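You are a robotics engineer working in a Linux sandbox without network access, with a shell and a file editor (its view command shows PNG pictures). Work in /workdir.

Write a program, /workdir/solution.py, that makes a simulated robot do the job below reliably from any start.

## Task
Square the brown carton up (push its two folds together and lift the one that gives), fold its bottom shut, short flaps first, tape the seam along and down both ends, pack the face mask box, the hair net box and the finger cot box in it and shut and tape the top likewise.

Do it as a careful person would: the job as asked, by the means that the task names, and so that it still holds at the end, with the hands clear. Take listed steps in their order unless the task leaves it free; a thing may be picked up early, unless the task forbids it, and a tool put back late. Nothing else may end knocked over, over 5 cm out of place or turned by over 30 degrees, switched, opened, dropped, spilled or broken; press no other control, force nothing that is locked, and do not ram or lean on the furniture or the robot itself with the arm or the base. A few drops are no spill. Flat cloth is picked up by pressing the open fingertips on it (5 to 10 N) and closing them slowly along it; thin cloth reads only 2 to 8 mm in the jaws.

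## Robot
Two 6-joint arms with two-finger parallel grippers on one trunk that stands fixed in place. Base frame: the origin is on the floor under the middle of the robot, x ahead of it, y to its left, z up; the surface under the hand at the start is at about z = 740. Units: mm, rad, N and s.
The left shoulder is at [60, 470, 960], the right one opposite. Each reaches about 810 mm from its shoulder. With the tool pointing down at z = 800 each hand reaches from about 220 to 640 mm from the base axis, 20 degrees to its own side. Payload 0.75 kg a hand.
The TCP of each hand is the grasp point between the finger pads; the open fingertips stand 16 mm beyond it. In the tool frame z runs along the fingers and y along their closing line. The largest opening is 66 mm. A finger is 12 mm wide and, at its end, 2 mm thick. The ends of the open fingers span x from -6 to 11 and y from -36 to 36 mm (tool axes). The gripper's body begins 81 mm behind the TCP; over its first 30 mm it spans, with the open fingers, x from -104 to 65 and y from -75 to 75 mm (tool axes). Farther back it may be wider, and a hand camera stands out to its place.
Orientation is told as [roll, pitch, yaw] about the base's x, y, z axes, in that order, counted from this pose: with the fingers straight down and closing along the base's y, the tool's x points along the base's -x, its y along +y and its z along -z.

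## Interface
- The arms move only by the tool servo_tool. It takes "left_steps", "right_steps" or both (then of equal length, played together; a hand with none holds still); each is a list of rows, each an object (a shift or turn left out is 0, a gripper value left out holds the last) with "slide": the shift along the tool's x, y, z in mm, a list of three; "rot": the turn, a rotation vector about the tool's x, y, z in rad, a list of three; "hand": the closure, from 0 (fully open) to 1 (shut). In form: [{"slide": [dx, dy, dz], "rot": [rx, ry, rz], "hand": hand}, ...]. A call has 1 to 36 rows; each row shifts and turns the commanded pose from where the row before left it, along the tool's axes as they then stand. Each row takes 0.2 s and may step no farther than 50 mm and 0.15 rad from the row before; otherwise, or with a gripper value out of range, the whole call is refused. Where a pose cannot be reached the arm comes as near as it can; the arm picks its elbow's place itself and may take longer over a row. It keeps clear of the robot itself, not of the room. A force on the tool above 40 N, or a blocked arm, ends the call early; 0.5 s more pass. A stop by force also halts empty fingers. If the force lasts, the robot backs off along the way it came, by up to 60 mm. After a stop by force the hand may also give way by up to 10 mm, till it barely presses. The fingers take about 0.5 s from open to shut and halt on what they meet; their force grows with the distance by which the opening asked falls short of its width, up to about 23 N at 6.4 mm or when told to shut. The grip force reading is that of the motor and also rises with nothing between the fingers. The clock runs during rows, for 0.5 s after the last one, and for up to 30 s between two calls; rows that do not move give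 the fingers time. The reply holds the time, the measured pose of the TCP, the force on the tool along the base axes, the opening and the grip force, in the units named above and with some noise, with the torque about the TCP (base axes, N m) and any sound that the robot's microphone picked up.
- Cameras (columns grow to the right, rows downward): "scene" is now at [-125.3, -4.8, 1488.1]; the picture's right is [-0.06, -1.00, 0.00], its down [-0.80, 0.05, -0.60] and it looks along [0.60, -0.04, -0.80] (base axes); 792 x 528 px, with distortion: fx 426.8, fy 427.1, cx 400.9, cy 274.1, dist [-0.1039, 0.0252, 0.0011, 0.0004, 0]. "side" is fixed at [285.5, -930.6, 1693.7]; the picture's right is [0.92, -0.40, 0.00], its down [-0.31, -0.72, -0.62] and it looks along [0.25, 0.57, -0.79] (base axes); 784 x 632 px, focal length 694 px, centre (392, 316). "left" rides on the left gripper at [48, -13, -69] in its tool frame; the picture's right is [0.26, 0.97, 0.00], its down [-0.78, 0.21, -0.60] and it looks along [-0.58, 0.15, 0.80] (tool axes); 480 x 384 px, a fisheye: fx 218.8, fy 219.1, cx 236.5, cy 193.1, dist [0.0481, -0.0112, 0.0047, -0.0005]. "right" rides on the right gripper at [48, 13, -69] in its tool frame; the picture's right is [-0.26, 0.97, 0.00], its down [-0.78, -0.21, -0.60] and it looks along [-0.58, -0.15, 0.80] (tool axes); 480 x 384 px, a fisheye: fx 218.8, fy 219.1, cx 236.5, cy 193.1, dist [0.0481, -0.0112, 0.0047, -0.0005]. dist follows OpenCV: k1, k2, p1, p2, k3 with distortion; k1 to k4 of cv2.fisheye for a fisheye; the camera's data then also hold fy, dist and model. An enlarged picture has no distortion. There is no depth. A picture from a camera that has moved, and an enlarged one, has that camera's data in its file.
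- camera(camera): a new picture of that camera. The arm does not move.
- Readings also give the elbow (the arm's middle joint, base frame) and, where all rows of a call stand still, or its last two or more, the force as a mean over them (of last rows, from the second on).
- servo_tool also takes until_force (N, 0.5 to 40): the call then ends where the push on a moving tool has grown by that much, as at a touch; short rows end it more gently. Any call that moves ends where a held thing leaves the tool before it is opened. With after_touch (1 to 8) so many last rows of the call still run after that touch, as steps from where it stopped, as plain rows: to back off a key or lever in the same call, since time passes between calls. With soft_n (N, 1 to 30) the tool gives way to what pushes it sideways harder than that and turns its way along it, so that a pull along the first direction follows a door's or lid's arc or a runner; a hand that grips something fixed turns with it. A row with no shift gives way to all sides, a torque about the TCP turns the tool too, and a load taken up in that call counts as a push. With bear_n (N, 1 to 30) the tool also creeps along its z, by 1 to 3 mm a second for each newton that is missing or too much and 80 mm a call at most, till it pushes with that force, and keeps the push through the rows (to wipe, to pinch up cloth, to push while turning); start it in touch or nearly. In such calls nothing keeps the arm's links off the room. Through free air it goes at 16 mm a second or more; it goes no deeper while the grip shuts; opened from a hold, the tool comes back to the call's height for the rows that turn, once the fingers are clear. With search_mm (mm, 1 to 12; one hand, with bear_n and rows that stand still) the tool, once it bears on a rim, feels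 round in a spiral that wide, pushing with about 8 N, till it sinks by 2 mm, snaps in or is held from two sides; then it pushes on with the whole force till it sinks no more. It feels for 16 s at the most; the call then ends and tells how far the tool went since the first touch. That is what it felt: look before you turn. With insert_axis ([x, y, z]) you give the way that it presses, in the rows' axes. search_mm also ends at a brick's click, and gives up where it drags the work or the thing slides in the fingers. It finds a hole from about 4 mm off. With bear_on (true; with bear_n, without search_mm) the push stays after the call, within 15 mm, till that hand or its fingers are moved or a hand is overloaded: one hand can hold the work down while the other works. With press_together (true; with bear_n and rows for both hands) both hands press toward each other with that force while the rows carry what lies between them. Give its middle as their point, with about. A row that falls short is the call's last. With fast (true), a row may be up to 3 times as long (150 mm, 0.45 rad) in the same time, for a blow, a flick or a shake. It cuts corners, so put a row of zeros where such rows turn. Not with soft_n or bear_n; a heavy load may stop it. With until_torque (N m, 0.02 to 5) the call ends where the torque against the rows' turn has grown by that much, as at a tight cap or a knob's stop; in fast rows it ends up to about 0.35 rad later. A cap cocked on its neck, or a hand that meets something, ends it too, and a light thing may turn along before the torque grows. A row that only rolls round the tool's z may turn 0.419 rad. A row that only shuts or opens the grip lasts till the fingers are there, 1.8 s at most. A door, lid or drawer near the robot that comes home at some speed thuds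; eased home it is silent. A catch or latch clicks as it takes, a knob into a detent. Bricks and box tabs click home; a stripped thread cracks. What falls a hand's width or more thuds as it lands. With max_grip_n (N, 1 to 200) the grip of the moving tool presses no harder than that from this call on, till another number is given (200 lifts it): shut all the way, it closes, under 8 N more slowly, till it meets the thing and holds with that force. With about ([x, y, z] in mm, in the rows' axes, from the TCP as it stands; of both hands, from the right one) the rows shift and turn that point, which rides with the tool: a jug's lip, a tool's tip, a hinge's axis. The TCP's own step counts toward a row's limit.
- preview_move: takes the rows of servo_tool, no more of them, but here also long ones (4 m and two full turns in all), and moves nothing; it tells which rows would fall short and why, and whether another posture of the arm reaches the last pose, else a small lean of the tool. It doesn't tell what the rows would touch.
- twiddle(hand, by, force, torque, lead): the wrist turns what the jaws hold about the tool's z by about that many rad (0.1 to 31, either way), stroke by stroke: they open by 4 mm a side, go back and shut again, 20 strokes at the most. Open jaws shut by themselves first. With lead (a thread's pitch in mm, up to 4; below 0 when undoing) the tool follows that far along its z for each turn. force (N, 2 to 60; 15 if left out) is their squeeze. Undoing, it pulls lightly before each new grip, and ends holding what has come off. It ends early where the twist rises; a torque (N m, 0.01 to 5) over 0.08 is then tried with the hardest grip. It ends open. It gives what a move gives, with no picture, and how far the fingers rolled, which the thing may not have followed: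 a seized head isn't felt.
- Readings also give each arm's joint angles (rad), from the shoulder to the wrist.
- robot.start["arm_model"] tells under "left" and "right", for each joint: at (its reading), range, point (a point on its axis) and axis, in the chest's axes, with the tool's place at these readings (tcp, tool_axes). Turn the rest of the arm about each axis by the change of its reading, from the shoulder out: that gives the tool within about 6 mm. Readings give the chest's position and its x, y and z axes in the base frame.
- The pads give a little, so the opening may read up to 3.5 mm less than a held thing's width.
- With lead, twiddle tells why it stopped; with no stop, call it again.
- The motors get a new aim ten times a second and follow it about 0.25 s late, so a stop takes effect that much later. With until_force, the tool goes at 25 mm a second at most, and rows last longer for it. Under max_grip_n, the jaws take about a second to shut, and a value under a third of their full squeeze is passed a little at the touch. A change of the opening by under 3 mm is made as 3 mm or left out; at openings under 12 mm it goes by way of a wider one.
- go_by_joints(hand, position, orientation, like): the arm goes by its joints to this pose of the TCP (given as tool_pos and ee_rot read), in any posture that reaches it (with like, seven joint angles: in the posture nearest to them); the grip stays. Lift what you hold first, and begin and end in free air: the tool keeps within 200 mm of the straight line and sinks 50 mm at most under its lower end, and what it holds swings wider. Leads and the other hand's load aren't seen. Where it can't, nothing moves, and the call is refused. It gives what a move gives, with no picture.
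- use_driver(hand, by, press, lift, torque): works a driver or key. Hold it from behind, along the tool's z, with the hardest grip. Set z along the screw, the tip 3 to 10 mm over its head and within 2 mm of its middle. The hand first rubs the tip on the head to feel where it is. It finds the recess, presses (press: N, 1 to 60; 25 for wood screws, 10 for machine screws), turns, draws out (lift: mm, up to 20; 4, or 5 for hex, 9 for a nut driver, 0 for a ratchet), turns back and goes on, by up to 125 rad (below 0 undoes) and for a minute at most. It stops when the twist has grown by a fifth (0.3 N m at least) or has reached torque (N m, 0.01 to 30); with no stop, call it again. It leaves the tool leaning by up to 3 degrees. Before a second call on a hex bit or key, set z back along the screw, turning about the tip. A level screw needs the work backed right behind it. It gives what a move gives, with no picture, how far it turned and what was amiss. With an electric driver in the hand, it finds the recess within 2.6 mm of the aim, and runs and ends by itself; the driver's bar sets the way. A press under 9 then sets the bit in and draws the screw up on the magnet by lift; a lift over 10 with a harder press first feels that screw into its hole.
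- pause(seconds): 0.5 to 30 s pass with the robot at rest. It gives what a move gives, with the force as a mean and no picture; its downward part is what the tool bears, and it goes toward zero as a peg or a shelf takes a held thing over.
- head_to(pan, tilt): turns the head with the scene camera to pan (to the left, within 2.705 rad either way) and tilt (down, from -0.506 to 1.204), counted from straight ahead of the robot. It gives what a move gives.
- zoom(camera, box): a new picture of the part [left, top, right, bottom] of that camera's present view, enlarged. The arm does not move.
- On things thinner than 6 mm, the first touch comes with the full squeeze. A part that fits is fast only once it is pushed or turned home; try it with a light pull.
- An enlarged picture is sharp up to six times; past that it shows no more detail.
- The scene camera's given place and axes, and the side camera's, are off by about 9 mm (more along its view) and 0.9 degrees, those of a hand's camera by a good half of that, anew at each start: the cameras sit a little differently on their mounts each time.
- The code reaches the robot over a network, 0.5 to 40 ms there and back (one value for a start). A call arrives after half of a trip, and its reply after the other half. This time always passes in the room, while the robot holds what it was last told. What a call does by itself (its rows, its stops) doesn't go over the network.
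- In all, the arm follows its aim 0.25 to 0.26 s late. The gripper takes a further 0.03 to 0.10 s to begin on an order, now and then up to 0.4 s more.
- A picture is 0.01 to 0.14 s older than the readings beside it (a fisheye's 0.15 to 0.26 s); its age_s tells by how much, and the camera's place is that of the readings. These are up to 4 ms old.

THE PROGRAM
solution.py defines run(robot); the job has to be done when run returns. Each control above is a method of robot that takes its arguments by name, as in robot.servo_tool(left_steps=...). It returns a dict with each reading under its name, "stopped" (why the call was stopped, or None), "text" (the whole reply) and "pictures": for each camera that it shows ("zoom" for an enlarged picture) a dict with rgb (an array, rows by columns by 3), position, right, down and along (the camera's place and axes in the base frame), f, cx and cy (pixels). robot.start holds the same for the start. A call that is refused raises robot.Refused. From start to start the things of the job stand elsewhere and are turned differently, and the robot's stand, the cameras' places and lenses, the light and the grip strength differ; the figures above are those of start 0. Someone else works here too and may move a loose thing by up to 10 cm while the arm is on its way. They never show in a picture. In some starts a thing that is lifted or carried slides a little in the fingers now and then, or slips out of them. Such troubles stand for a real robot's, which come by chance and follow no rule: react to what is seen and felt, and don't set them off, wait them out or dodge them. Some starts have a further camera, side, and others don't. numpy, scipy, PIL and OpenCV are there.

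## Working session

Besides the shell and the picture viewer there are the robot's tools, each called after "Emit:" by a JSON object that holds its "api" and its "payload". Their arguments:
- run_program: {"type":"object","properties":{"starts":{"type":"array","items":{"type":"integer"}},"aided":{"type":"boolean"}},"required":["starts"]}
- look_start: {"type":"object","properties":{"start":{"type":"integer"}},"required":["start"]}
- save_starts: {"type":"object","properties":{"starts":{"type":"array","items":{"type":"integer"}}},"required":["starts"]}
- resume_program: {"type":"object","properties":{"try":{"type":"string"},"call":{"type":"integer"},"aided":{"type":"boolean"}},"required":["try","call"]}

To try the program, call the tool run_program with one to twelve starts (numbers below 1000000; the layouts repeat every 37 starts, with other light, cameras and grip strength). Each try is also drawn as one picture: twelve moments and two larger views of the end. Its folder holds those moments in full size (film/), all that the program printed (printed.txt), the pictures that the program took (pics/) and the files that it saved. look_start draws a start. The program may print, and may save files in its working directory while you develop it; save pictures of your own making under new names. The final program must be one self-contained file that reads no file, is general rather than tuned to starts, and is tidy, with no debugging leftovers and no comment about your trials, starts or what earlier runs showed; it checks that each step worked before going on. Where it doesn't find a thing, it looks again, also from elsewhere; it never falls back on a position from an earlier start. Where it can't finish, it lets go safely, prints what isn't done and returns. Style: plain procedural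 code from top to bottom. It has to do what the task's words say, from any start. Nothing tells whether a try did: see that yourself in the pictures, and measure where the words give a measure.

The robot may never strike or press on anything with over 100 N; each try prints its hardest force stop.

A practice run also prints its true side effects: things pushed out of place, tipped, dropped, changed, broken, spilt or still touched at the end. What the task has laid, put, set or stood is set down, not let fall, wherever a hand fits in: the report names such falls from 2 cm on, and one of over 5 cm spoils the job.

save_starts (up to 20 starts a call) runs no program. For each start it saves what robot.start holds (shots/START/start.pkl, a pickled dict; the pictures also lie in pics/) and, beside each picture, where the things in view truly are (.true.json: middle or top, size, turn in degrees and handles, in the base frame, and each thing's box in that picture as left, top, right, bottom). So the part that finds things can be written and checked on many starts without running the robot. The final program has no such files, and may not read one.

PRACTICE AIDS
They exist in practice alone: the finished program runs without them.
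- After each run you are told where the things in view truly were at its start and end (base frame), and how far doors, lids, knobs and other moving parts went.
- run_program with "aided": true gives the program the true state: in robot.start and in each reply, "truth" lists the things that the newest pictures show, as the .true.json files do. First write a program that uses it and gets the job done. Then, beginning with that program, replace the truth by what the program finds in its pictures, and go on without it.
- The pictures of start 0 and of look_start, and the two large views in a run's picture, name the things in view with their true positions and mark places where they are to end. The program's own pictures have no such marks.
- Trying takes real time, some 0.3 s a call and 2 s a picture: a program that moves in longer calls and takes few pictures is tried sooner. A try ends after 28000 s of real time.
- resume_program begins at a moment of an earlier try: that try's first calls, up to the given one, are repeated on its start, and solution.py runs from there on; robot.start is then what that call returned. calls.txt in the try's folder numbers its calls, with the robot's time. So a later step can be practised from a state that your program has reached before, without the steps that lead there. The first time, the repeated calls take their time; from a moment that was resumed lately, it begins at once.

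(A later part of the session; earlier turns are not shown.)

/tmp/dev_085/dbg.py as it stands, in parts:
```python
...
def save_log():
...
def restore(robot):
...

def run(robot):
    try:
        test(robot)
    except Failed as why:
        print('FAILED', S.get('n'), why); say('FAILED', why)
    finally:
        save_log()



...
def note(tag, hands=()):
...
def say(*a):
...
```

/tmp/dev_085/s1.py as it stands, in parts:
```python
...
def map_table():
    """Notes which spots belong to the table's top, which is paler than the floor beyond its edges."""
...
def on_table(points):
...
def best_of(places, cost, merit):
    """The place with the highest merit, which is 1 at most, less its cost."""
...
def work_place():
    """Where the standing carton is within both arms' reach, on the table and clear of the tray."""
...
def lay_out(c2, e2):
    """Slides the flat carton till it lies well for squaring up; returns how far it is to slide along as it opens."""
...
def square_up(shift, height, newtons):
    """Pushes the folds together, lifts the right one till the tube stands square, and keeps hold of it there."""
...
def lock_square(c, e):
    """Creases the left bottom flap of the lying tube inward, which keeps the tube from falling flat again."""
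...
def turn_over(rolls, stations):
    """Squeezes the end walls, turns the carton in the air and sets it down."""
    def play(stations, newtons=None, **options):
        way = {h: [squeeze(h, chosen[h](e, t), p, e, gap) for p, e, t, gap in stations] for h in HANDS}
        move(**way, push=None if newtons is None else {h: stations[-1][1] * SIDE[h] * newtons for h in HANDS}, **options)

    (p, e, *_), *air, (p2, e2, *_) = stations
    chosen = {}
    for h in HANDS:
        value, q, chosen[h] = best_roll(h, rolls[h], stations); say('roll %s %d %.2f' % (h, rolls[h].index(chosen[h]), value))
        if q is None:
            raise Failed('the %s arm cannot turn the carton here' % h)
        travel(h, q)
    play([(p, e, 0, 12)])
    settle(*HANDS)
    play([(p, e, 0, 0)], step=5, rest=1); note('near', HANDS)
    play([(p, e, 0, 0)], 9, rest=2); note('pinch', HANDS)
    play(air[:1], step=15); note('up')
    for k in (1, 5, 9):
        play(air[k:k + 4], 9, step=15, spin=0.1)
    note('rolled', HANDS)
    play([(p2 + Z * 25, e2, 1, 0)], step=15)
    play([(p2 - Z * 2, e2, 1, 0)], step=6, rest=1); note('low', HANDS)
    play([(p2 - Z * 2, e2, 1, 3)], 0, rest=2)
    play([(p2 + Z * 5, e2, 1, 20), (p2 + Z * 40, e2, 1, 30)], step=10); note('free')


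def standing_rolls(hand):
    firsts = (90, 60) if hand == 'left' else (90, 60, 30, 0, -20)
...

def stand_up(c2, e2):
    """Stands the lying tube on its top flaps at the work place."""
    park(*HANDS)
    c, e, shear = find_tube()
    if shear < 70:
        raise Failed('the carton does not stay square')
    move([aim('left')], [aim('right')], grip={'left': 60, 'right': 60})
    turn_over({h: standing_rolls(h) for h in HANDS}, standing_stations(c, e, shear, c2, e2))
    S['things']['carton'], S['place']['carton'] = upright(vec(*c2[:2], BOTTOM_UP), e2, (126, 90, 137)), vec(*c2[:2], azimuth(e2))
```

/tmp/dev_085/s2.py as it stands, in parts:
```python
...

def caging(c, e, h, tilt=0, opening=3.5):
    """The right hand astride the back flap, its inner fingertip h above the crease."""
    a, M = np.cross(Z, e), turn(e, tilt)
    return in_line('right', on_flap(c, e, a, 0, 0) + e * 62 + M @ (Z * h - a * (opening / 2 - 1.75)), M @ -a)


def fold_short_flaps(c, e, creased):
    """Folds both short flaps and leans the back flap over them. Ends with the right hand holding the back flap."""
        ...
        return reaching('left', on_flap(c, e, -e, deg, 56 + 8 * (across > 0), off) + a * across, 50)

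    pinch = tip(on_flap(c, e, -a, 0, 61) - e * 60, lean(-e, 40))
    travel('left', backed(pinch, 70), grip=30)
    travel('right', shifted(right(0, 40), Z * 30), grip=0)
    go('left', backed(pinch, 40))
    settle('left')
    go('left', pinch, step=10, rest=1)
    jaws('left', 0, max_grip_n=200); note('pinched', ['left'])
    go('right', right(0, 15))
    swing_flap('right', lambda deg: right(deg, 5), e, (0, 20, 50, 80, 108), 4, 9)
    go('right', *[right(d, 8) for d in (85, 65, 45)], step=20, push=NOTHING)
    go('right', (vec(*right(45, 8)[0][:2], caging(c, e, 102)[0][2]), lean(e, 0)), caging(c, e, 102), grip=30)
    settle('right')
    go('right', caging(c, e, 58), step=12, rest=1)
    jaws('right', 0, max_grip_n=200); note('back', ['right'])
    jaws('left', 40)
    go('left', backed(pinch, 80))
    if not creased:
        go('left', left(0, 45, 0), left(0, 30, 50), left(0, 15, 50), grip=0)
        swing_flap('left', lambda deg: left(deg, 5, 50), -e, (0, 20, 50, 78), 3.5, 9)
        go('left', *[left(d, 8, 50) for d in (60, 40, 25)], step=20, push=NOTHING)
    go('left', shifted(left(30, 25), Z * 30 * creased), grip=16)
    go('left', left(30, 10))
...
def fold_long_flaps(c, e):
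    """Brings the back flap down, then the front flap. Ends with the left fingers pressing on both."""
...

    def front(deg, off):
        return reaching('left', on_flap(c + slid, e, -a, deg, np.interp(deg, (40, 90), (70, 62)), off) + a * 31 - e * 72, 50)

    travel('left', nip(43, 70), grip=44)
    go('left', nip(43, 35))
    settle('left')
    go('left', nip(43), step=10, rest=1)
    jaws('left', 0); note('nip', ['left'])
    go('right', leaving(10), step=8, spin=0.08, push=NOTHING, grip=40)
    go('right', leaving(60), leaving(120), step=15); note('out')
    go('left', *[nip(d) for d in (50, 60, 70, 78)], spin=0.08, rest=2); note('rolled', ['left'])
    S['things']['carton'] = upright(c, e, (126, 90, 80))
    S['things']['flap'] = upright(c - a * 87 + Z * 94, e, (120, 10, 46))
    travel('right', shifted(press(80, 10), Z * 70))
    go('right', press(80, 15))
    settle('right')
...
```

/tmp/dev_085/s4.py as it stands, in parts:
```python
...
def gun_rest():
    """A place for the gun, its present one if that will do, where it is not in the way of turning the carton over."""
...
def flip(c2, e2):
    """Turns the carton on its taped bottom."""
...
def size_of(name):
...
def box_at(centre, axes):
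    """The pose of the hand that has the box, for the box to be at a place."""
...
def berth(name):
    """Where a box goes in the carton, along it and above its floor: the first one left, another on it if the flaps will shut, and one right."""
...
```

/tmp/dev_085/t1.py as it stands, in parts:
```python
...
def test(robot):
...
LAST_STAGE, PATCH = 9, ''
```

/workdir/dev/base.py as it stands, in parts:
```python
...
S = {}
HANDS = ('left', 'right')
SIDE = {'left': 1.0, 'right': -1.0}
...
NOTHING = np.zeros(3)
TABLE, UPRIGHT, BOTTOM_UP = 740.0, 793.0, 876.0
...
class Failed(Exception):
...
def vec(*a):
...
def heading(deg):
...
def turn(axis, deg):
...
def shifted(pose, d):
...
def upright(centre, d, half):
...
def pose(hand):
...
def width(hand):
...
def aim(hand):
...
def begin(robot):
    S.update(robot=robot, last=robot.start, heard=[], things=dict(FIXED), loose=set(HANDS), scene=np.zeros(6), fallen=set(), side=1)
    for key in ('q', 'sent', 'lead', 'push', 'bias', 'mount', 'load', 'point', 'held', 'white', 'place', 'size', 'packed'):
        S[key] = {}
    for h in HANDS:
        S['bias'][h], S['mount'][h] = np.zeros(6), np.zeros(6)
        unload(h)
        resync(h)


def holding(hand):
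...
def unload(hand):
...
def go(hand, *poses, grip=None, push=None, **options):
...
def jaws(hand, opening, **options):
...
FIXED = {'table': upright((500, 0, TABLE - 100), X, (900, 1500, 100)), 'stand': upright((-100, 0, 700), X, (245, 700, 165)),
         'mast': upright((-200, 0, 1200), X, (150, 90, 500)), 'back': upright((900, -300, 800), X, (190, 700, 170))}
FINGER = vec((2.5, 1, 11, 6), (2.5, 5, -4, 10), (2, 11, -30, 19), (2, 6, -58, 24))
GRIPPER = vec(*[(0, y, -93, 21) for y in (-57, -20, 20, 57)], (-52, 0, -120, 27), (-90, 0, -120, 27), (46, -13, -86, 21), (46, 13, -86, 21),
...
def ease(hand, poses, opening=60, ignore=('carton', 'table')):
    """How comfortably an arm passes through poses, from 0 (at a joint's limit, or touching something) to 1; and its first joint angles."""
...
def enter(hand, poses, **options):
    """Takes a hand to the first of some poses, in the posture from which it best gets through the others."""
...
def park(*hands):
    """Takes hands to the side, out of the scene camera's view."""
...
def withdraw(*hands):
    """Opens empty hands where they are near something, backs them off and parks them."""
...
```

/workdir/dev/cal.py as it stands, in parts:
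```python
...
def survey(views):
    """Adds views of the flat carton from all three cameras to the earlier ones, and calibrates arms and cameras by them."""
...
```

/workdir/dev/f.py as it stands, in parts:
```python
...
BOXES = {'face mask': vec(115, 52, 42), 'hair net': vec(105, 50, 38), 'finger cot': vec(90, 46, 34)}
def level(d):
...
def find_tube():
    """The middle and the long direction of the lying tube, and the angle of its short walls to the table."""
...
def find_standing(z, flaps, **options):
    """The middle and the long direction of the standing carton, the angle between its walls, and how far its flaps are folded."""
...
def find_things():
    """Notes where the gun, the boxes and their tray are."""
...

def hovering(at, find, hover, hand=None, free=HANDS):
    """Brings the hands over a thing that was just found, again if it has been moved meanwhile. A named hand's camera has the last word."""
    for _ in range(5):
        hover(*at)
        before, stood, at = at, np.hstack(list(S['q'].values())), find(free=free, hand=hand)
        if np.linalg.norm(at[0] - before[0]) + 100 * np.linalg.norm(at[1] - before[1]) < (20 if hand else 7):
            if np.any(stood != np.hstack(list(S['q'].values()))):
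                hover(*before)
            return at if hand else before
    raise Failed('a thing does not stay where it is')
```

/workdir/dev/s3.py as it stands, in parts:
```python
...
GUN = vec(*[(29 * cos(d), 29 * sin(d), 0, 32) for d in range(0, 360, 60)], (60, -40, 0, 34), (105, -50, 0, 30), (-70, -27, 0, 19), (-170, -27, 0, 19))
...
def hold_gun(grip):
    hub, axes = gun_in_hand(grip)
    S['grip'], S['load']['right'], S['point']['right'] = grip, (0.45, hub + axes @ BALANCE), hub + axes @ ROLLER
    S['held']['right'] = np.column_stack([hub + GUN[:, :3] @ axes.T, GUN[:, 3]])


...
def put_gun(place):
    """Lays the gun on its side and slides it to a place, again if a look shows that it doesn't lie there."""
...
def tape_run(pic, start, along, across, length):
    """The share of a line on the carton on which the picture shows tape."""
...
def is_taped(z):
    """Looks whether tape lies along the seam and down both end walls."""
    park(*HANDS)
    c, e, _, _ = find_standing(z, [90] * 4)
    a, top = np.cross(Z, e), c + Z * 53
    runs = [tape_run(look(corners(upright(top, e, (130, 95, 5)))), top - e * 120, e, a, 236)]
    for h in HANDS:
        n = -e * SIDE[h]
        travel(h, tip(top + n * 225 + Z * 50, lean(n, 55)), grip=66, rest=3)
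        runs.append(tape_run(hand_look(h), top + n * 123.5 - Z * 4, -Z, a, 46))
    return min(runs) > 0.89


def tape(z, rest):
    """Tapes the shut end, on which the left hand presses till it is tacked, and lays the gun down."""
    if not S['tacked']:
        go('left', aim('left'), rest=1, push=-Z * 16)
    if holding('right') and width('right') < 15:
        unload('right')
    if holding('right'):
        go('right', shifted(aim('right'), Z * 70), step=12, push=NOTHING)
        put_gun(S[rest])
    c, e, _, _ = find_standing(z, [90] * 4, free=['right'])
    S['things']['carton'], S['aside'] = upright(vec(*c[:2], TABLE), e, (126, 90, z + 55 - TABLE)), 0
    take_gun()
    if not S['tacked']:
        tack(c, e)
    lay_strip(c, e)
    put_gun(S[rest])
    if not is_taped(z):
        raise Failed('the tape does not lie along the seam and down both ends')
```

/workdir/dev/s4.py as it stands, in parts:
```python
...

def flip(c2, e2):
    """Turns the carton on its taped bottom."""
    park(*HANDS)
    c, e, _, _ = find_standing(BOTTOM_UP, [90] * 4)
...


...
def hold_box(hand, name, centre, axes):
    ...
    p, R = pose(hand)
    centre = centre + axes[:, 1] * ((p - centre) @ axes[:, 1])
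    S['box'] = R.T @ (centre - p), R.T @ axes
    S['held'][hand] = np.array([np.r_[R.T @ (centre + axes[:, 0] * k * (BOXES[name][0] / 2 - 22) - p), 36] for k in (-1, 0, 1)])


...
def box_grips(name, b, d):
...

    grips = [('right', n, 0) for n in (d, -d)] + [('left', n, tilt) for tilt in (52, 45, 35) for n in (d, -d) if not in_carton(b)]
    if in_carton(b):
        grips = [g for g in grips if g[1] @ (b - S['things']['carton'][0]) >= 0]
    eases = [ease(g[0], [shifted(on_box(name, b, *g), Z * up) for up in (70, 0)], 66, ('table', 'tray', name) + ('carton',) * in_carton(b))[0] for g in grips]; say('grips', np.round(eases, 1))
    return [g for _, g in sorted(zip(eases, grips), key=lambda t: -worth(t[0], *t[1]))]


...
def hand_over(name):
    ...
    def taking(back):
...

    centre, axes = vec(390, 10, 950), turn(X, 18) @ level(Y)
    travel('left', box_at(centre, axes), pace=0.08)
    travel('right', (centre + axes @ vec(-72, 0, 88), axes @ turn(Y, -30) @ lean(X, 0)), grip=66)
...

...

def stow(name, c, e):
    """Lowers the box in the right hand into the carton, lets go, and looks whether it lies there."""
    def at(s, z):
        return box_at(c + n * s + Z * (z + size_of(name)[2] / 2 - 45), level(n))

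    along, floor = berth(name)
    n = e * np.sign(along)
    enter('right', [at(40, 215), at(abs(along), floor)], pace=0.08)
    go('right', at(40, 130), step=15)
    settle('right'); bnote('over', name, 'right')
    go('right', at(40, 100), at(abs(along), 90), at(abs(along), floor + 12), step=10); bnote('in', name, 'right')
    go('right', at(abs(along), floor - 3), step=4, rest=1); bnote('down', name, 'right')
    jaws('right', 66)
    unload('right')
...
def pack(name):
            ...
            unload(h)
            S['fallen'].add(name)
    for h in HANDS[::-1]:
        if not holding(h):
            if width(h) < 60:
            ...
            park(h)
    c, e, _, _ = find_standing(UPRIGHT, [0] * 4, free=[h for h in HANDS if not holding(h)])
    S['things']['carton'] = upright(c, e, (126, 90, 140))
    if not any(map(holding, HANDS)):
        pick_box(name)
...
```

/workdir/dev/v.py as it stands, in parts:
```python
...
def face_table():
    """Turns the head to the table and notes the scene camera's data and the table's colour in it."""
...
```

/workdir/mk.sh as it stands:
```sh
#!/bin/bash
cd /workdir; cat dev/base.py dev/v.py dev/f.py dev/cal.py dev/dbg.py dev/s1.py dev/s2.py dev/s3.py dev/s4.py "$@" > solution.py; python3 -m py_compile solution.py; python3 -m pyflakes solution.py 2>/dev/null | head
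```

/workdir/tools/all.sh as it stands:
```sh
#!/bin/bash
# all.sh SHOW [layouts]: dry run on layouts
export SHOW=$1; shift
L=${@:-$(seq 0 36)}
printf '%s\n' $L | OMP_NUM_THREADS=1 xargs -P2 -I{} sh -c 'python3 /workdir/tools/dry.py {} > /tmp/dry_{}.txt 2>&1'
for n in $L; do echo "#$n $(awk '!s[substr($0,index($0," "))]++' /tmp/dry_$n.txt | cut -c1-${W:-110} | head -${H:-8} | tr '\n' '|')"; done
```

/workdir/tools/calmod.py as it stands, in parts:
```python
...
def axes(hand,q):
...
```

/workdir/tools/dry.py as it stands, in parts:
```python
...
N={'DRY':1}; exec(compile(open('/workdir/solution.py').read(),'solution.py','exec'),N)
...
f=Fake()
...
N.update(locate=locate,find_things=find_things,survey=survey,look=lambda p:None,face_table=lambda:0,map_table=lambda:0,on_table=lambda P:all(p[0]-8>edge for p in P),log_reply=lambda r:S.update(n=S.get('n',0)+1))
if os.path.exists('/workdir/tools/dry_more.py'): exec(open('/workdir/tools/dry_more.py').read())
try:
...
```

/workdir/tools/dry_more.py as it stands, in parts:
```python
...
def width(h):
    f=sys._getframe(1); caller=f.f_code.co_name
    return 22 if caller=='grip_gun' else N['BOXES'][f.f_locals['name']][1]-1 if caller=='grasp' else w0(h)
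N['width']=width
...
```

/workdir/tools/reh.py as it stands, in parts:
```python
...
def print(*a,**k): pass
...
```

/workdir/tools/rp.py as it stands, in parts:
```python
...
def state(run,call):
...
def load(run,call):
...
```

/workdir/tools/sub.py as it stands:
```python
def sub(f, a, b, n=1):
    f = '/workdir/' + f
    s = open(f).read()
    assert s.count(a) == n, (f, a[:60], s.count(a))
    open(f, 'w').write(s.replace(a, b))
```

```bash
cd /workdir; grep -h "rolled p\|rolled c\|^[0-9]* pinch \|^[0-9]* low " runs/085_start{5,20,21,31}/notes.txt | sed 's/ c\[.*| l / l /' | cut -c1-150 | head -24; ls runs/085_start5 | head -8; cat > /tmp/a.py <<'E'
exec(open('/workdir/tools/rp.py').read())
tape_note=lambda *a:0
for d in sorted(glob.glob('/workdir/runs/085_start*')):
    if not os.path.exists(d+'/notes.txt'): continue
    L=open(d+'/notes.txt').read().split('\n')
    k=[i for i,l in enumerate(L) if 'MARK 6' in l]
    if not k: continue
    l=next(l for l in L[k[0]:] if 'SEEN carton' in l); n=int(l.split()[0])
    pic=load(d.split('/')[-1],n); state(d.split('/')[-1],n+1); x=S['place']['carton']; e=heading(x[2]); a=np.cross(Z,e); top=vec(*x[:2],BOTTOM_UP+53)
    print(d[-7:],n,x.round(),'%.2f'%tape_run(pic,top-e*120,e,a,236))
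E
python3 /tmp/a.py
```

```text
185 pinch l p[386 -117 873] e[1 1 3] r0.4 F[-3 13 3] w60 | r p[415 -396 871] e[1 0 0] r0.5 F[4 -10 -2] w60
189 rolled l p[342 -65 955] e[-2 -4 -3] r0.9 F[0 1 -4] w60 | r p[462 -313 955] e[0 1 0] r0.5 F[-2 -6 -1] w60
191 low l p[340 -62 877] e[-3 -1 1] r0.7 F[-5 11 2] w60 | r p[461 -311 875] e[-1 3 1] r0.5 F[-1 -7 2] w60
239 rolled l p[330 -88 947] e[0 -2 7] r1.2 F[-1 2 3] w3
363 pinch l p[303 -74 854] e[0 -1 1] r0.3 F[-4 10 2] w0 | r p[425 -326 847] e[1 0 0] r0.5 F[7 -6 -3] w60
367 rolled l p[307 -78 915] e[1 0 0] r0.4 F[-6 13 2] w0 | r p[423 -331 914] e[-1 0 -2] r0.9 F[9 -8 -4] w60
369 low l p[309 -78 819] e[3 1 3] r0.4 F[-4 12 4] w0 | r p[423 -331 822] e[-1 1 6] r1.0 F[-1 -6 6] w60
552 rolled l p[344 -84 860] e[1 0 3] r0.9 F[-2 4 3] w2
191 pinch l p[429 -65 870] e[5 3 2] r0.7 F[-6 15 3] w60 | r p[483 -341 868] e[0 -1 -2] r0.5 F[5 -10 -2] w60
195 rolled l p[341 -54 951] e[-1 -2 -6] r0.9 F[-1 2 -5] w60 | r p[464 -307 954] e[2 -3 -1] r1.0 F[0 -9 1] w60
197 low l p[338 -52 876] e[-4 -1 0] r0.7 F[-9 14 3] w60 | r p[463 -304 878] e[1 0 4] r0.5 F[0 -10 7] w60
250 rolled l p[328 -81 946] e[-1 -1 5] r0.9 F[-1 3 3] w3
378 pinch l p[299 -70 855] e[0 0 2] r0.3 F[-7 12 3] w0 | r p[420 -326 846] e[2 -2 -1] r0.7 F[8 -9 -4] w60
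382 rolled l p[308 -67 911] e[2 2 -4] r0.4 F[-6 11 -2] w0 | r p[424 -324 910] e[0 -2 -6] r1.0 F[10 -11 -3] w60
384 low l p[310 -66 814] e[4 2 -1] r0.5 F[-6 15 4] w0 | r p[424 -323 820] e[0 -2 4] r0.3 F[0 -8 8] w60
560 rolled l p[345 -77 859] e[0 1 2] r0.9 F[-3 6 4] w2
183 pinch l p[419 -32 871] e[3 1 3] r0.4 F[-2 10 2] w60 | r p[404 -313 871] e[0 -1 1] r0.4 F[1 -8 -1] w60
187 rolled l p[341 -54 953] e[-2 -2 -5] r0.6 F[-2 3 -4] w60 | r p[463 -307 956] e[1 -3 1] r0.7 F[-2 -7 1] w60
189 low l p[339 -53 878] e[-4 -1 1] r0.7 F[-6 11 3] w60 | r p[462 -305 878] e[0 -2 4] r0.5 F[-2 -7 5] w60
235 rolled l p[330 -80 946] e[0 -1 6] r1.1 F[-1 2 2] w3
356 pinch l p[304 -68 854] e[-1 0 2] r0.2 F[-7 14 4] w0 | r p[422 -323 848] e[3 0 0] r1.1 F[10 -9 -3] w60
360 rolled l p[307 -66 909] e[1 2 -7] r0.8 F[-4 11 -2] w0 | r p[423 -323 909] e[-1 -1 -6] r1.0 F[10 -12 -3] w60
362 low l p[308 -67 817] e[2 1 2] r0.4 F[-5 14 4] w0 | r p[425 -323 817] e[1 -1 2] r0.6 F[-2 -8 7] w60
582 rolled l p[347 -77 861] e[0 -1 4] r0.7 F[-1 5 3] w3
calls.txt
film
film.png
log.pkl
notes.txt
ov_008_carton.jpg
ov_010_carton.jpg
ov_044_carton.jpg
start10 400 [ 364. -233.  -70.] 0.88
start20 396 [ 366. -194.  -68.] 0.91
start21 374 [ 370. -191.  -67.] 0.95
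start26 383 [ 367. -192.  -68.] 0.95
start31 407 [ 367. -213.  -67.] 0.91
start35 381 [ 363. -191.  -67.] 0.93
_start5 381 [ 369. -200.  -66.] 0.90
_start8 525 [ 372. -190.  -66.] 0.93
```

```bash
cd /workdir; cat > /tmp/p.py <<'E'
exec(open('/workdir/tools/sub.py').read())
# checks in turning over
sub('dev/s1.py', """    note('rolled', HANDS)
""", """    held = (lag('left') - lag('right')) @ e2 > -18; note('rolled %.0f' % ((lag('left') - lag('right')) @ e2), HANDS)
""")
sub('dev/s1.py', """(p2 + Z * 40, e2, 1, 30)], step=10); note('free')
""", """(p2 + Z * 40, e2, 1, 30)], step=10); note('free')
    if not held:
        raise Failed('the carton was not held between the hands')
""")
sub('dev/s1.py', """    park(*HANDS)
    c, e, shear = find_tube()
    if shear < 70:
        raise Failed('the carton does not stay square')
""", """    withdraw(*HANDS)
    c, e, shear = find_tube()
    if shear < 65:
        raise Failed('the carton does not stay square')
""")
# pinches
sub('dev/s2.py', """def caging(""", """def pinch_flap(hand):
    jaws(hand, 0, max_grip_n=200)
    if width(hand) < 1.3:
        raise Failed('a flap was missed')


def caging(""")
sub('dev/s2.py', "jaws('left', 0, max_grip_n=200); note('pinched'", "pinch_flap('left'); note('pinched'")
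sub('dev/s2.py', "jaws('right', 0, max_grip_n=200); note('back'", "pinch_flap('right'); note('back'")
sub('dev/s2.py', "jaws('left', 0); note('nip'", "pinch_flap('left'); note('nip'")
# tape
sub('dev/s3.py', "def tape(z, rest):", "def tape(z, rest, aside):")
sub('dev/s3.py', "(126, 90, z + 55 - TABLE)), 0\n", "(126, 90, z + 55 - TABLE)), aside\n")
# pack
sub('dev/s4.py', "for tilt in (52, 45, 35) for n", "for tilt in (52, 46, 40) for n")
sub('dev/s4.py', "66, ('table', 'tray', name) + ('carton',)", "66, ('table', 'tray', *BOXES) + ('carton',)")
sub('dev/s4.py', """    centre, axes = vec(390, 10, 950), turn(X, 18) @ level(Y)
""", """    centre, axes = vec(375, np.clip(S['things']['carton'][0][1] + 240, 20, 70), 965), turn(X, 18) @ level(Y)
""")
sub('dev/s4.py', """    def at(s, z):
        return box_at(c + n * s + Z * (z + size_of(name)[2] / 2 - 45), level(n))

    along, floor = berth(name)
    n = e * np.sign(along)
    enter('right', [at(40, 215), at(abs(along), floor)], pace=0.08)
""", """    def at(s, z):
        return box_at(c + e * np.sign(along) * s + Z * (z + size_of(name)[2] / 2 - 45), level(e * np.sign(along)))

    def hover(*carton):
        nonlocal c, e
        c, e = carton
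        enter('right', [at(40, 215), at(abs(along), floor)], pace=0.08, rest=2)

    along, floor = berth(name)
    c, e = hovering((c, e), find_open, hover, free=['left'], within=12)
""")
sub('dev/s4.py', """def stow(name, c, e):""", """def find_open(**options):
    \"\"\"The middle and the long direction of the upright, open carton.\"\"\"
    c, e, _, _ = find_standing(UPRIGHT, [0] * 4, **options)
    S['things']['carton'] = upright(c, e, (126, 90, 140))
    return c, e


def stow(name, c, e):""")
sub('dev/s4.py', """    c, e, _, _ = find_standing(UPRIGHT, [0] * 4, free=[h for h in HANDS if not holding(h)])
    S['things']['carton'] = upright(c, e, (126, 90, 140))
""", """    c, e = find_open(free=[h for h in HANDS if not holding(h)])
""")
sub('dev/s4.py', """            S['fallen'].add(name)
""", """            S['fallen'].add(name)
            S['place'][name + ' box'][:2] = pose(h)[0][:2]
""")
sub('dev/s4.py', """    park(*HANDS)
    c, e, _, _ = find_standing(BOTTOM_UP""", """    withdraw(*HANDS)
    c, e, _, _ = find_standing(BOTTOM_UP""")
sub('dev/f.py', "def hovering(at, find, hover, hand=None, free=HANDS):", "def hovering(at, find, hover, hand=None, free=HANDS, within=7):")
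sub('dev/f.py', "< (20 if hand else 7):", "< (20 if hand else within):")
open('/workdir/dev/s4.py', 'a').write('''

def set_down(hand, name):
    """Lays the box in a hand on a free spot of the table."""
    def at(place, up):
        return box_at(vec(*place[:2], TABLE + size_of(name)[2] / 2 + up), level(heading(place[2])))

    def merit(place):
        yield 1 if on_table([vec(*place[:2], 0) - X * 70]) else -9
        yield ease(hand, [at(place, 120), at(place, 15)], 66, ('table',))[0]

    place = best_of([(x, y * SIDE[hand], yaw) for x in (350, 420, 490) for y in range(50, 700, 70) for yaw in range(0, 360, 45)], lambda place: 0, merit)
    enter(hand, [at(place, 120), at(place, -3)])
    go(hand, at(place, 20))
    go(hand, at(place, -3), step=4, rest=1)
    jaws(hand, 66)
    unload(hand)
''')
open('/workdir/dev/t1.py', 'w').write('''
# ---------------------------------------------------------------- the job

def retried(action, tries):
    """Carries out an action with one set of arguments after another, till it works."""
    for arguments in tries[:-1]:
        try:
            return action(*arguments)
        except (Failed, S['robot'].Refused) as why:
            print('Once more, because', why); say(S['n'], 'AGAIN', why)
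    return action(*tries[-1])


def prepare():
    """Calibrates cameras and arms, finds the things and slides the flat carton to where it can be squared up."""
    park(*HANDS)
    face_table()
    views = []
    for _ in range(2):
        survey(views)
        find_things()
        map_table()
        S['work'] = work_place()
        lay_out(*S['work'])
    S['rest'] = gun_rest()


def square(height, newtons):
    withdraw(*HANDS)
    lock_square(*square_up(lay_out(*S['work']), height, newtons))


def shut(z, creased):
    withdraw(*HANDS)
    c, e, _, _ = find_standing(z, (42 * creased, 0, 0, 0))
    fold_short_flaps(c, e, creased)
    fold_long_flaps(c, e)
    park('right')
    S['tacked'] = False


def let_go():
    """Lays down what the hands hold and takes them out of the way."""
    for h in HANDS[::-1]:
        try:
            if holding(h) and width(h) > 15:
                go(h, shifted(aim(h), Z * 70), step=12, push=NOTHING)
                put_gun(S['home']) if S['carried'] == 'tape gun' else set_down(h, S['carried'])
            withdraw(h)
        except Exception as why:
            print('The %s hand is not clear: %s' % (h, why))


def run(robot):
    begin(robot); resume(robot)
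    steps = [('finding the things', prepare, [()] * 2),
             ('squaring the carton up', square, [(10, 15), (8.5, 20), (11.5, 18), (10, 22)]),
             ('standing it bottom up', stand_up, [()] * 3),
             ('folding its bottom shut', shut, [(BOTTOM_UP, True)] * 3),
             ('taping its bottom', tape, [(BOTTOM_UP, 'rest', aside) for aside in (-2, 6, -10, -2)]),
             ('turning it upright', flip, [()] * 3),
             *[('packing the %s box' % name, pack, [(name,)] * 6) for name in BOXES],
             ('folding its top shut', shut, [(UPRIGHT, False)] * 3),
             ('taping its top', tape, [(UPRIGHT, 'home', aside) for aside in (3, 11, -5, 3)]),
             ('taking the hands away', withdraw, [HANDS] * 2)]
    for k, (_, action, tries) in enumerate(steps):
        if skipped(k): continue
        try:
            retried(action, tries)
        except Exception as why:
            print('Stopped, because', why); fail_note(why)
            let_go()
            print('Not done:', ', '.join(name for name, _, _ in steps[k:]))
            return
    print('The carton is packed and taped shut.')


debug_run = run


def run(robot):
    try:
        debug_run(robot)
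    finally:
        save_log()
''')
sub('dev/dbg.py', """def run(robot):
    try:
        test(robot)
    except Failed as why:
        print('FAILED', S.get('n'), why); say('FAILED', why)
    finally:
        save_log()
""", """LAST_STAGE, PATCH = 99, ''


def resume(robot):
    if 'STATE' in globals():
        restore(robot)
        exec(PATCH)
    S['first'] = S.get('stage', -1) + 1


def skipped(k):
    if not S['first'] <= k <= LAST_STAGE:
        return True
    say(S.get('n', 0), 'MARK', k)
    S['stage'] = k


def fail_note(why):
    import traceback
    say(S.get('n'), 'FAILED', why)
    if not isinstance(why, Failed):
        say('FAILED', ''.join(traceback.format_exc().splitlines(True)[-7:]))
""")
sub('dev/base.py', "things=dict(FIXED), loose", "things=dict(FIXED, clutter=CLUTTER), loose")
sub('dev/base.py', "FINGER = vec(", "CLUTTER = upright((450, 0, TABLE), X, (300, 900, 70))\nFINGER = vec(")
sub('dev/s1.py', "def stand_up(c2, e2):\n    \"\"\"Stands the lying tube on its top flaps at the work place.\"\"\"\n", "def stand_up():\n    \"\"\"Stands the lying tube on its top flaps at the work place.\"\"\"\n    c2, e2 = S['work']\n")
sub('dev/s4.py', "def flip(c2, e2):\n    \"\"\"Turns the carton on its taped bottom.\"\"\"\n", "def flip():\n    \"\"\"Turns the carton on its taped bottom.\"\"\"\n    c2, e2 = S['work']\n")
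sub('dev/s3.py', """    S['held']['right'] = np.column_stack([hub + GUN[:, :3] @ axes.T, GUN[:, 3]])
""", """    S['carried'], S['held']['right'] = 'tape gun', np.column_stack([hub + GUN[:, :3] @ axes.T, GUN[:, 3]])
""")
sub('dev/s4.py', "    S['box'] = R.T @ (centre - p), R.T @ axes\n", "    S['carried'], S['box'] = name, (R.T @ (centre - p), R.T @ axes)\n")
sub('tools/dry_more.py', "return 22 if caller=='grip_gun'", "return 3 if caller=='pinch_flap' else 22 if caller=='grip_gun'")
open('/workdir/tools/dry_more.py','a').write('''
to=N['turn_over']
def turn_over(*a):
    lag=N['lag']; N['lag']=lambda h:np.zeros(3)
    r=to(*a); N['lag']=lag; return r
N['turn_over']=turn_over
''')
E
python3 /tmp/p.py && ./mk.sh dev/t1.py && time W=100 H=7 tools/all.sh 'FAILED,AGAIN,PLAN work' | sed 's/[0-9]* PLAN work//; s/cost[0-9.]* \[[^]]*\]//' | awk -F'|' '{o=""; for(i=1;i<=NF;i++) if(i!=2 && $i !~ /^dry ok/) o=o "|" $i; print o}'
```

```text
|#0 DRY call 40 left jump [ 0.83  0.85  1.49  1.37  0.29 -0.1 ] [0.84 0.81 1.48 0.91 0.32 0.35]|
|#1 DRY call 462 right jump [-0.33 -0.2   2.13 -0.83  0.27  0.94] [-0.32 -0.21  2.23 -1.28  0.23  1.41]|
|#2  [365 -195 -65] |
|#3  [365 -195 -65] |
|#4  [365 -195 -65] |
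|#5 DRY call 36 l rail box|
|#6  [365 -195 -65] |
|#7  [365 -205 -65] |
|#8  [365 -195 -65] |
|#9  [365 -195 -65] |
|#10 DRY call 48 l rail box|DRY call 50 l rail box|DRY call 52 l rail box| [365 -245 -65] |
|#11  [365 -195 -65] |
|#12 DRY call 233 r bracket table 742|
|#13  [365 -195 -65] |
|#14  [365 -195 -65] |
|#15  [365 -195 -65] |
|#16  [365 -235 -65] |
|#17  [325 -215 -68] |
|#18  [365 -195 -65] |
|#19 DRY call 8 l finger table 723|DRY call 10 l finger table 721| [375 -195 -65] |
|#20  [365 -195 -65] |
|#21 DRY call 309 l finger box|DRY call 310 l cam table 741| [365 -195 -65] |
|#22  [365 -195 -65] |
|#23  [365 -195 -65] |
|#24  [365 -195 -65] |
|#25  [365 -195 -65] |
|#26 DRY call 22 left jump [0.95 0.89 1.38 1.13 0.23 0.22] [0.96 0.86 1.36 0.67 0.3  0.68]|
|#27  [365 -195 -65] |
|#28  [365 -195 -65] |
|#29  [365 -195 -65] |
|#30  [365 -195 -65] |
|#31 DRY call 8 l finger table 725|DRY call 10 l finger table 723| [365 -205 -65] |
|#32 DRY call 460 right jump [-0.34 -0.19  2.12  0.8   0.26 -0.9 ] [-0.35 -0.2   2.22  1.27  0.21 -1.39]|
|#33  [375 -195 -65] |
|#34 DRY call 38 l rail box|
|#35  [365 -195 -65] |
|#36 DRY call 291 l finger box|
real	3m17.324s
user	6m27.214s
sys	0m1.557s
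```

```bash
cd /workdir; W=100 H=12 tools/all.sh 'grips' 21 36 26; cat > /tmp/a.py <<'E'
import json,glob
for lay in (21,36,26):
    T={}
    for g in glob.glob(f'/workdir/shots/{lay}/pics/*.true.json'):
        for t in json.load(open(g))['things']: T[t['name']]=t
    print(lay,[(n[:4],[round(v) for v in t['centre'][:2]],round(t['yaw'])) for n,t in T.items() if n.endswith('box') or 'tray' in n])
E
python3 /tmp/a.py
```

```text
#21 DRY call 309 l finger box|DRY call 309 l cam table 741|DRY call 310 l cam table 741|grips [-9. -9. 1. 0.3 1. 0.3 1. 0.3]|grips [-9. -9. 1. -9. 1. -9. 1. -9.]|grips [-9. -9. -0.4 -9. -0.4 -9. -0.4 -9. ]|dry ok 475 calls 891 s|
#36 DRY call 291 l finger box|grips [-9. -9. 1. 0.2 1. 0.2 1. 0.6]|grips [-9. -9. 1. -0. 1. 0.2 1. 0.3]|grips [-9. -9. 0.3 -9. 0.3 -9. 0.3 -9. ]|dry ok 457 calls 849 s|
#26 DRY call 22 left jump [0.95 0.89 1.38 1.13 0.23 0.22] [0.96 0.86 1.36 0.67 0.3  0.68]|grips [-0. -9. 1. -9. 1. -9. 1. -0.]|grips [-9. -9. 1. -9. 1. -9. 1. -9.]|grips [-9. -9. 0.6 -9. 0.7 -9. 0.7 -9. ]|dry ok 454 calls 843 s|
21 [('face', [477, 184], 86), ('hair', [564, 178], 86), ('fing', [650, 173], 86), ('orde', [564, 178], 86)]
36 [('face', [399, 149], 75), ('hair', [484, 126], 75), ('fing', [567, 104], 75), ('orde', [484, 126], 75)]
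26 [('face', [426, 102], 94), ('hair', [513, 108], 94), ('fing', [599, 115], 94), ('orde', [513, 108], 94)]
```

```bash
cd /workdir; cat > /tmp/p.py <<'E'
exec(open('/workdir/tools/sub.py').read())
sub('dev/s4.py', "('table', 'tray', *BOXES)", "('table', 'back', 'tray', *BOXES)")
E
python3 /tmp/p.py && ./mk.sh dev/t1.py && W=100 H=12 tools/all.sh 'grips' 21 36; free -m
```

```text
#21 DRY call 309 l finger box|DRY call 309 l cam table 741|DRY call 310 l cam table 741|grips [-9. -9. 1. 0.3 1. 0.3 1. 0.3]|grips [-9. -9. 1. -9. 1. -9. 1. -9.]|grips [-9. -9. 0.3 -9. 0.3 -9. 0.3 -9. ]|dry ok 475 calls 891 s|
#36 DRY call 291 l finger box|grips [-9. -9. 1. 0.2 1. 0.2 1. 0.6]|grips [-9. -9. 1. -0. 1. 0.2 1. 0.3]|grips [-9. -9. 0.3 -9. 0.3 -9. 0.3 -9. ]|dry ok 457 calls 849 s|
               total        used        free      shared  buff/cache   available
Mem:            3984         372        3281          13         563        3612
Swap:              0           0           0
```

Emit:
{"api": "run_program", "payload": {"starts": [37,38,2,4,6,7,9,48,13,14,15,16], "aided": true}}

```text
start 37: the program ran to its end; ended at 1192 s after 707 calls; force stops 0; side effects: none; picture: runs/087_start37/film.png
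truly, at the start (base frame, mm): brown carton middle [403.0, -85.0, 742.0], turned -90.0 degrees; face mask box middle [514.0, 204.0, 765.0], turned -106.0 degrees; brown carton inside top [358.0, -85.0, 828.0], turned -90.0 degrees; hair net box middle [429.0, 228.0, 763.0], turned -106.0 degrees; finger cot box middle [346.0, 251.0, 761.0], turned -106.0 degrees; order tray middle [429.0, 228.0, 745.0], turned -106.0 degrees; brown carton left bottom flap middle [313.0, -50.0, 749.0], turned to 0.0 degrees (shut 90.0, open 0.0); brown carton front bottom flap middle [309.0, -85.0, 742.0], turned to 0.0 degrees (shut 90.0, open 0.0); brown carton left wall middle [403.0, -50.0, 749.0], turned to 2.0 degrees (shut 90.0, open 0.0); brown carton back bottom flap middle [309.0, -255.0, 752.0], turned to 0.0 degrees (shut 90.0, open 0.0); brown carton left top flap middle [493.0, -50.0, 749.0], turned to 0.0 degrees (shut 90.0, open 0.0); brown carton back wall middle [403.0, -255.0, 752.0], turned to 178.0 degrees (shut 90.0, open 0.0); brown carton front top flap middle [497.0, -85.0, 742.0], turned to 0.0 degrees (shut 90.0, open 0.0); brown carton right bottom flap middle [313.0, -290.0, 745.0], turned to -0.0 degrees (shut 90.0, open 0.0); brown carton right wall middle [403.0, -290.0, 745.0], turned to 2.0 degrees (shut 90.0, open 0.0); brown carton back top flap middle [497.0, -255.0, 752.0], turned to 0.0 degrees (shut 90.0, open 0.0)
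truly, at the end (base frame, mm): brown carton middle [439.0, -166.0, 792.0], turned -70.0 degrees; face mask box middle [340.0, -145.0, 768.0], turned -70.0 degrees; brown carton inside top [357.0, -196.0, 748.0], turned -70.0 degrees; hair net box middle [340.0, -144.0, 808.0], turned -71.0 degrees; finger cot box middle [376.0, -252.0, 764.0], turned 110.0 degrees; red tape gun middle [407.0, -502.0, 769.0], turned 0.0 degrees; brown carton right top flap middle [384.0, -273.0, 839.0], turned to 89.9 degrees (shut 90.0, open 0.0); brown carton right wall middle [400.0, -313.0, 792.0], turned to 87.7 degrees (shut 90.0, open 0.0); brown carton back top flap middle [319.0, -217.0, 843.0], turned to 90.2 degrees (shut 90.0, open 0.0); brown carton back wall middle [278.0, -232.0, 792.0], turned to 92.3 degrees (shut 90.0, open 0.0); brown carton right bottom flap middle [384.0, -273.0, 745.0], turned to 89.7 degrees (shut 90.0, open 0.0); brown carton front top flap middle [398.0, -181.0, 843.0], turned to 90.2 degrees (shut 90.0, open 0.0)
truly, parts that move: brown carton left bottom flap turns from 90 (shut) to 0 (open) degrees: 0 at the start, 0 to 102.8 on the way, 89.7 at the end; brown carton front bottom flap turns from 90 (shut) to 0 (open) degrees: 0 at the start, -1.5 to 90.3 on the way, 90 at the end; brown carton left wall turns from 90 (shut) to 0 (open) degrees: 2 at the start, 2 to 115 on the way, 87.7 at the end; brown carton back bottom flap turns from 90 (shut) to 0 (open) degrees: 0 at the start, -1.5 to 90.3 on the way, 90 at the end; brown carton left top flap turns from 90 (shut) to 0 (open) degrees: 0 at the start, 0 to 97 on the way, 89.9 at the end; brown carton back wall turns from 90 (shut) to 0 (open) degrees: 178 at the start, 65 to 178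 on the way, 92.3 at the end; brown carton front top flap turns from 90 (shut) to 0 (open) degrees: 0 at the start, -1.2 to 90.3 on the way, 90.2 at the end; brown carton right bottom flap turns from 90 (shut) to 0 (open) degrees: -0 at the start, -0 to 112.4 on the way, 89.7 at the end
The carton is packed and taped shut.

start 38: the program ran to its end; ended at 1235 s after 734 calls; force stops 0; side effects: none; picture: runs/087_start38/film.png
truly, at the start (base frame, mm): brown carton middle [382.0, -240.0, 742.0], turned -41.0 degrees; face mask box middle [482.0, 40.0, 765.0], turned -126.0 degrees; brown carton inside top [352.0, -273.0, 828.0], turned -41.0 degrees; hair net box middle [411.0, 92.0, 763.0], turned -126.0 degrees; finger cot box middle [342.0, 143.0, 761.0], turned -126.0 degrees; order tray middle [411.0, 92.0, 745.0], turned -126.0 degrees; brown carton left top flap middle [415.0, -149.0, 749.0], turned to 0.0 degrees (shut 90.0, open 0.0); brown carton left wall middle [355.0, -216.0, 749.0], turned to 2.0 degrees (shut 90.0, open 0.0); brown carton left bottom flap middle [296.0, -284.0, 749.0], turned to 0.0 degrees (shut 90.0, open 0.0); brown carton front bottom flap middle [320.0, -310.0, 742.0], turned to 0.0 degrees (shut 90.0, open 0.0); brown carton front top flap middle [444.0, -169.0, 742.0], turned to 0.0 degrees (shut 90.0, open 0.0); brown carton back wall middle [510.0, -352.0, 752.0], turned to 178.0 degrees (shut 90.0, open 0.0); brown carton back bottom flap middle [448.0, -422.0, 752.0], turned to 0.0 degrees (shut 90.0, open 0.0); brown carton back top flap middle [571.0, -281.0, 752.0], turned to 0.0 degrees (shut 90.0, open 0.0); red tape gun middle [376.0, -584.0, 769.0], turned -19.0 degrees
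truly, at the end (base frame, mm): brown carton middle [454.0, -163.0, 792.0], turned -68.0 degrees; face mask box middle [360.0, -147.0, 768.0], turned -67.0 degrees; brown carton inside top [374.0, -195.0, 748.0], turned -68.0 degrees; hair net box middle [359.0, -148.0, 808.0], turned -67.0 degrees; finger cot box middle [402.0, -254.0, 764.0], turned 113.0 degrees; red tape gun middle [364.0, -579.0, 769.0], turned -19.0 degrees; brown carton right top flap middle [403.0, -272.0, 839.0], turned to 89.9 degrees (shut 90.0, open 0.0); brown carton right wall middle [421.0, -311.0, 792.0], turned to 87.7 degrees (shut 90.0, open 0.0); brown carton back top flap middle [336.0, -218.0, 843.0], turned to 90.2 degrees (shut 90.0, open 0.0); brown carton back wall middle [296.0, -234.0, 792.0], turned to 92.3 degrees (shut 90.0, open 0.0); brown carton front top flap middle [414.0, -179.0, 843.0], turned to 90.2 degrees (shut 90.0, open 0.0)
truly, parts that move: brown carton left top flap turns from 90 (shut) to 0 (open) degrees: 0 at the start, 0 to 97 on the way, 89.9 at the end; brown carton left wall turns from 90 (shut) to 0 (open) degrees: 2 at the start, 2 to 117.1 on the way, 87.7 at the end; brown carton left bottom flap turns from 90 (shut) to 0 (open) degrees: 0 at the start, 0 to 100.8 on the way, 89.7 at the end; brown carton front bottom flap turns from 90 (shut) to 0 (open) degrees: 0 at the start, -1.4 to 90.3 on the way, 90 at the end; brown carton front top flap turns from 90 (shut) to 0 (open) degrees: 0 at the start, -2.2 to 90.3 on the way, 90.2 at the end; brown carton back wall turns from 90 (shut) to 0 (open) degrees: 178 at the start, 62.9 to 178 on the way, 92.3 at the end; brown carton back bottom flap turns from 90 (shut) to 0 (open) degrees: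 0 at the start, -1.4 to 90.3 on the way, 90 at the end; brown carton back top flap turns from 90 (shut) to 0 (open) degrees: 0 at the start, -1.4 to 90.3 on the way, 90.2 at the end
The carton is packed and taped shut.

start 2: the program ran to its end; ended at 1170 s after 713 calls; force stops 0; side effects: none; picture: runs/087_start2/film.png
truly, at the start (base frame, mm): brown carton middle [442.0, -47.0, 742.0], turned -85.0 degrees; face mask box middle [611.0, 201.0, 765.0], turned -104.0 degrees; brown carton inside top [397.0, -50.0, 828.0], turned -85.0 degrees; hair net box middle [526.0, 223.0, 763.0], turned -104.0 degrees; finger cot box middle [443.0, 243.0, 761.0], turned -104.0 degrees; order tray middle [526.0, 223.0, 745.0], turned -104.0 degrees; brown carton left bottom flap middle [349.0, -19.0, 749.0], turned to 0.0 degrees (shut 90.0, open 0.0); brown carton front bottom flap middle [348.0, -54.0, 742.0], turned to 0.0 degrees (shut 90.0, open 0.0); brown carton left wall middle [439.0, -12.0, 749.0], turned to 2.0 degrees (shut 90.0, open 0.0); brown carton back bottom flap middle [362.0, -224.0, 752.0], turned to 0.0 degrees (shut 90.0, open 0.0); brown carton right bottom flap middle [369.0, -258.0, 745.0], turned to -0.0 degrees (shut 90.0, open 0.0); brown carton left top flap middle [529.0, -5.0, 749.0], turned to 0.0 degrees (shut 90.0, open 0.0); brown carton back wall middle [455.0, -216.0, 752.0], turned to 178.0 degrees (shut 90.0, open 0.0); brown carton front top flap middle [535.0, -39.0, 742.0], turned to 0.0 degrees (shut 90.0, open 0.0); brown carton back top flap middle [549.0, -209.0, 752.0], turned to 0.0 degrees (shut 90.0, open 0.0)
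truly, at the end (base frame, mm): brown carton middle [442.0, -162.0, 792.0], turned -68.0 degrees; face mask box middle [347.0, -147.0, 768.0], turned -67.0 degrees; brown carton inside top [361.0, -194.0, 748.0], turned -68.0 degrees; hair net box middle [349.0, -147.0, 808.0], turned -69.0 degrees; finger cot box middle [390.0, -249.0, 764.0], turned 113.0 degrees; red tape gun middle [425.0, -406.0, 769.0], turned -2.0 degrees; brown carton right top flap middle [390.0, -271.0, 839.0], turned to 89.9 degrees (shut 90.0, open 0.0); brown carton right wall middle [408.0, -311.0, 792.0], turned to 87.7 degrees (shut 90.0, open 0.0); brown carton back top flap middle [323.0, -217.0, 843.0], turned to 90.2 degrees (shut 90.0, open 0.0); stock card middle [140.0, -867.0, 851.0], turned -176.0 degrees; brown carton back wall middle [283.0, -233.0, 792.0], turned to 92.3 degrees (shut 90.0, open 0.0); brown carton right bottom flap middle [390.0, -271.0, 745.0], turned to 89.7 degrees (shut 90.0, open 0.0); brown carton front top flap middle [402.0, -178.0, 843.0], turned to 90.2 degrees (shut 90.0, open 0.0)
truly, parts that move: brown carton left bottom flap turns from 90 (shut) to 0 (open) degrees: 0 at the start, 0 to 98.5 on the way, 89.7 at the end; brown carton front bottom flap turns from 90 (shut) to 0 (open) degrees: 0 at the start, -1.5 to 90.3 on the way, 90 at the end; brown carton left wall turns from 90 (shut) to 0 (open) degrees: 2 at the start, 2 to 115.9 on the way, 87.7 at the end; brown carton back bottom flap turns from 90 (shut) to 0 (open) degrees: 0 at the start, -1.8 to 90.3 on the way, 90 at the end; brown carton right bottom flap turns from 90 (shut) to 0 (open) degrees: -0 at the start, -0 to 112.9 on the way, 89.7 at the end; brown carton left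 top flap turns from 90 (shut) to 0 (open) degrees: 0 at the start, 0 to 93.3 on the way, 89.9 at the end; brown carton back wall turns from 90 (shut) to 0 (open) degrees: 178 at the start, 64.1 to 178 on the way, 92.3 at the end; brown carton front top flap turns from 90 (shut) to 0 (open) degrees: 0 at the start, -2.1 to 90.3 on the way, 90.2 at the end
The carton is packed and taped shut.

start 4: the program ran to its end; ended at 1155 s after 706 calls; force stops 0; side effects: none; picture: runs/087_start4/film.png
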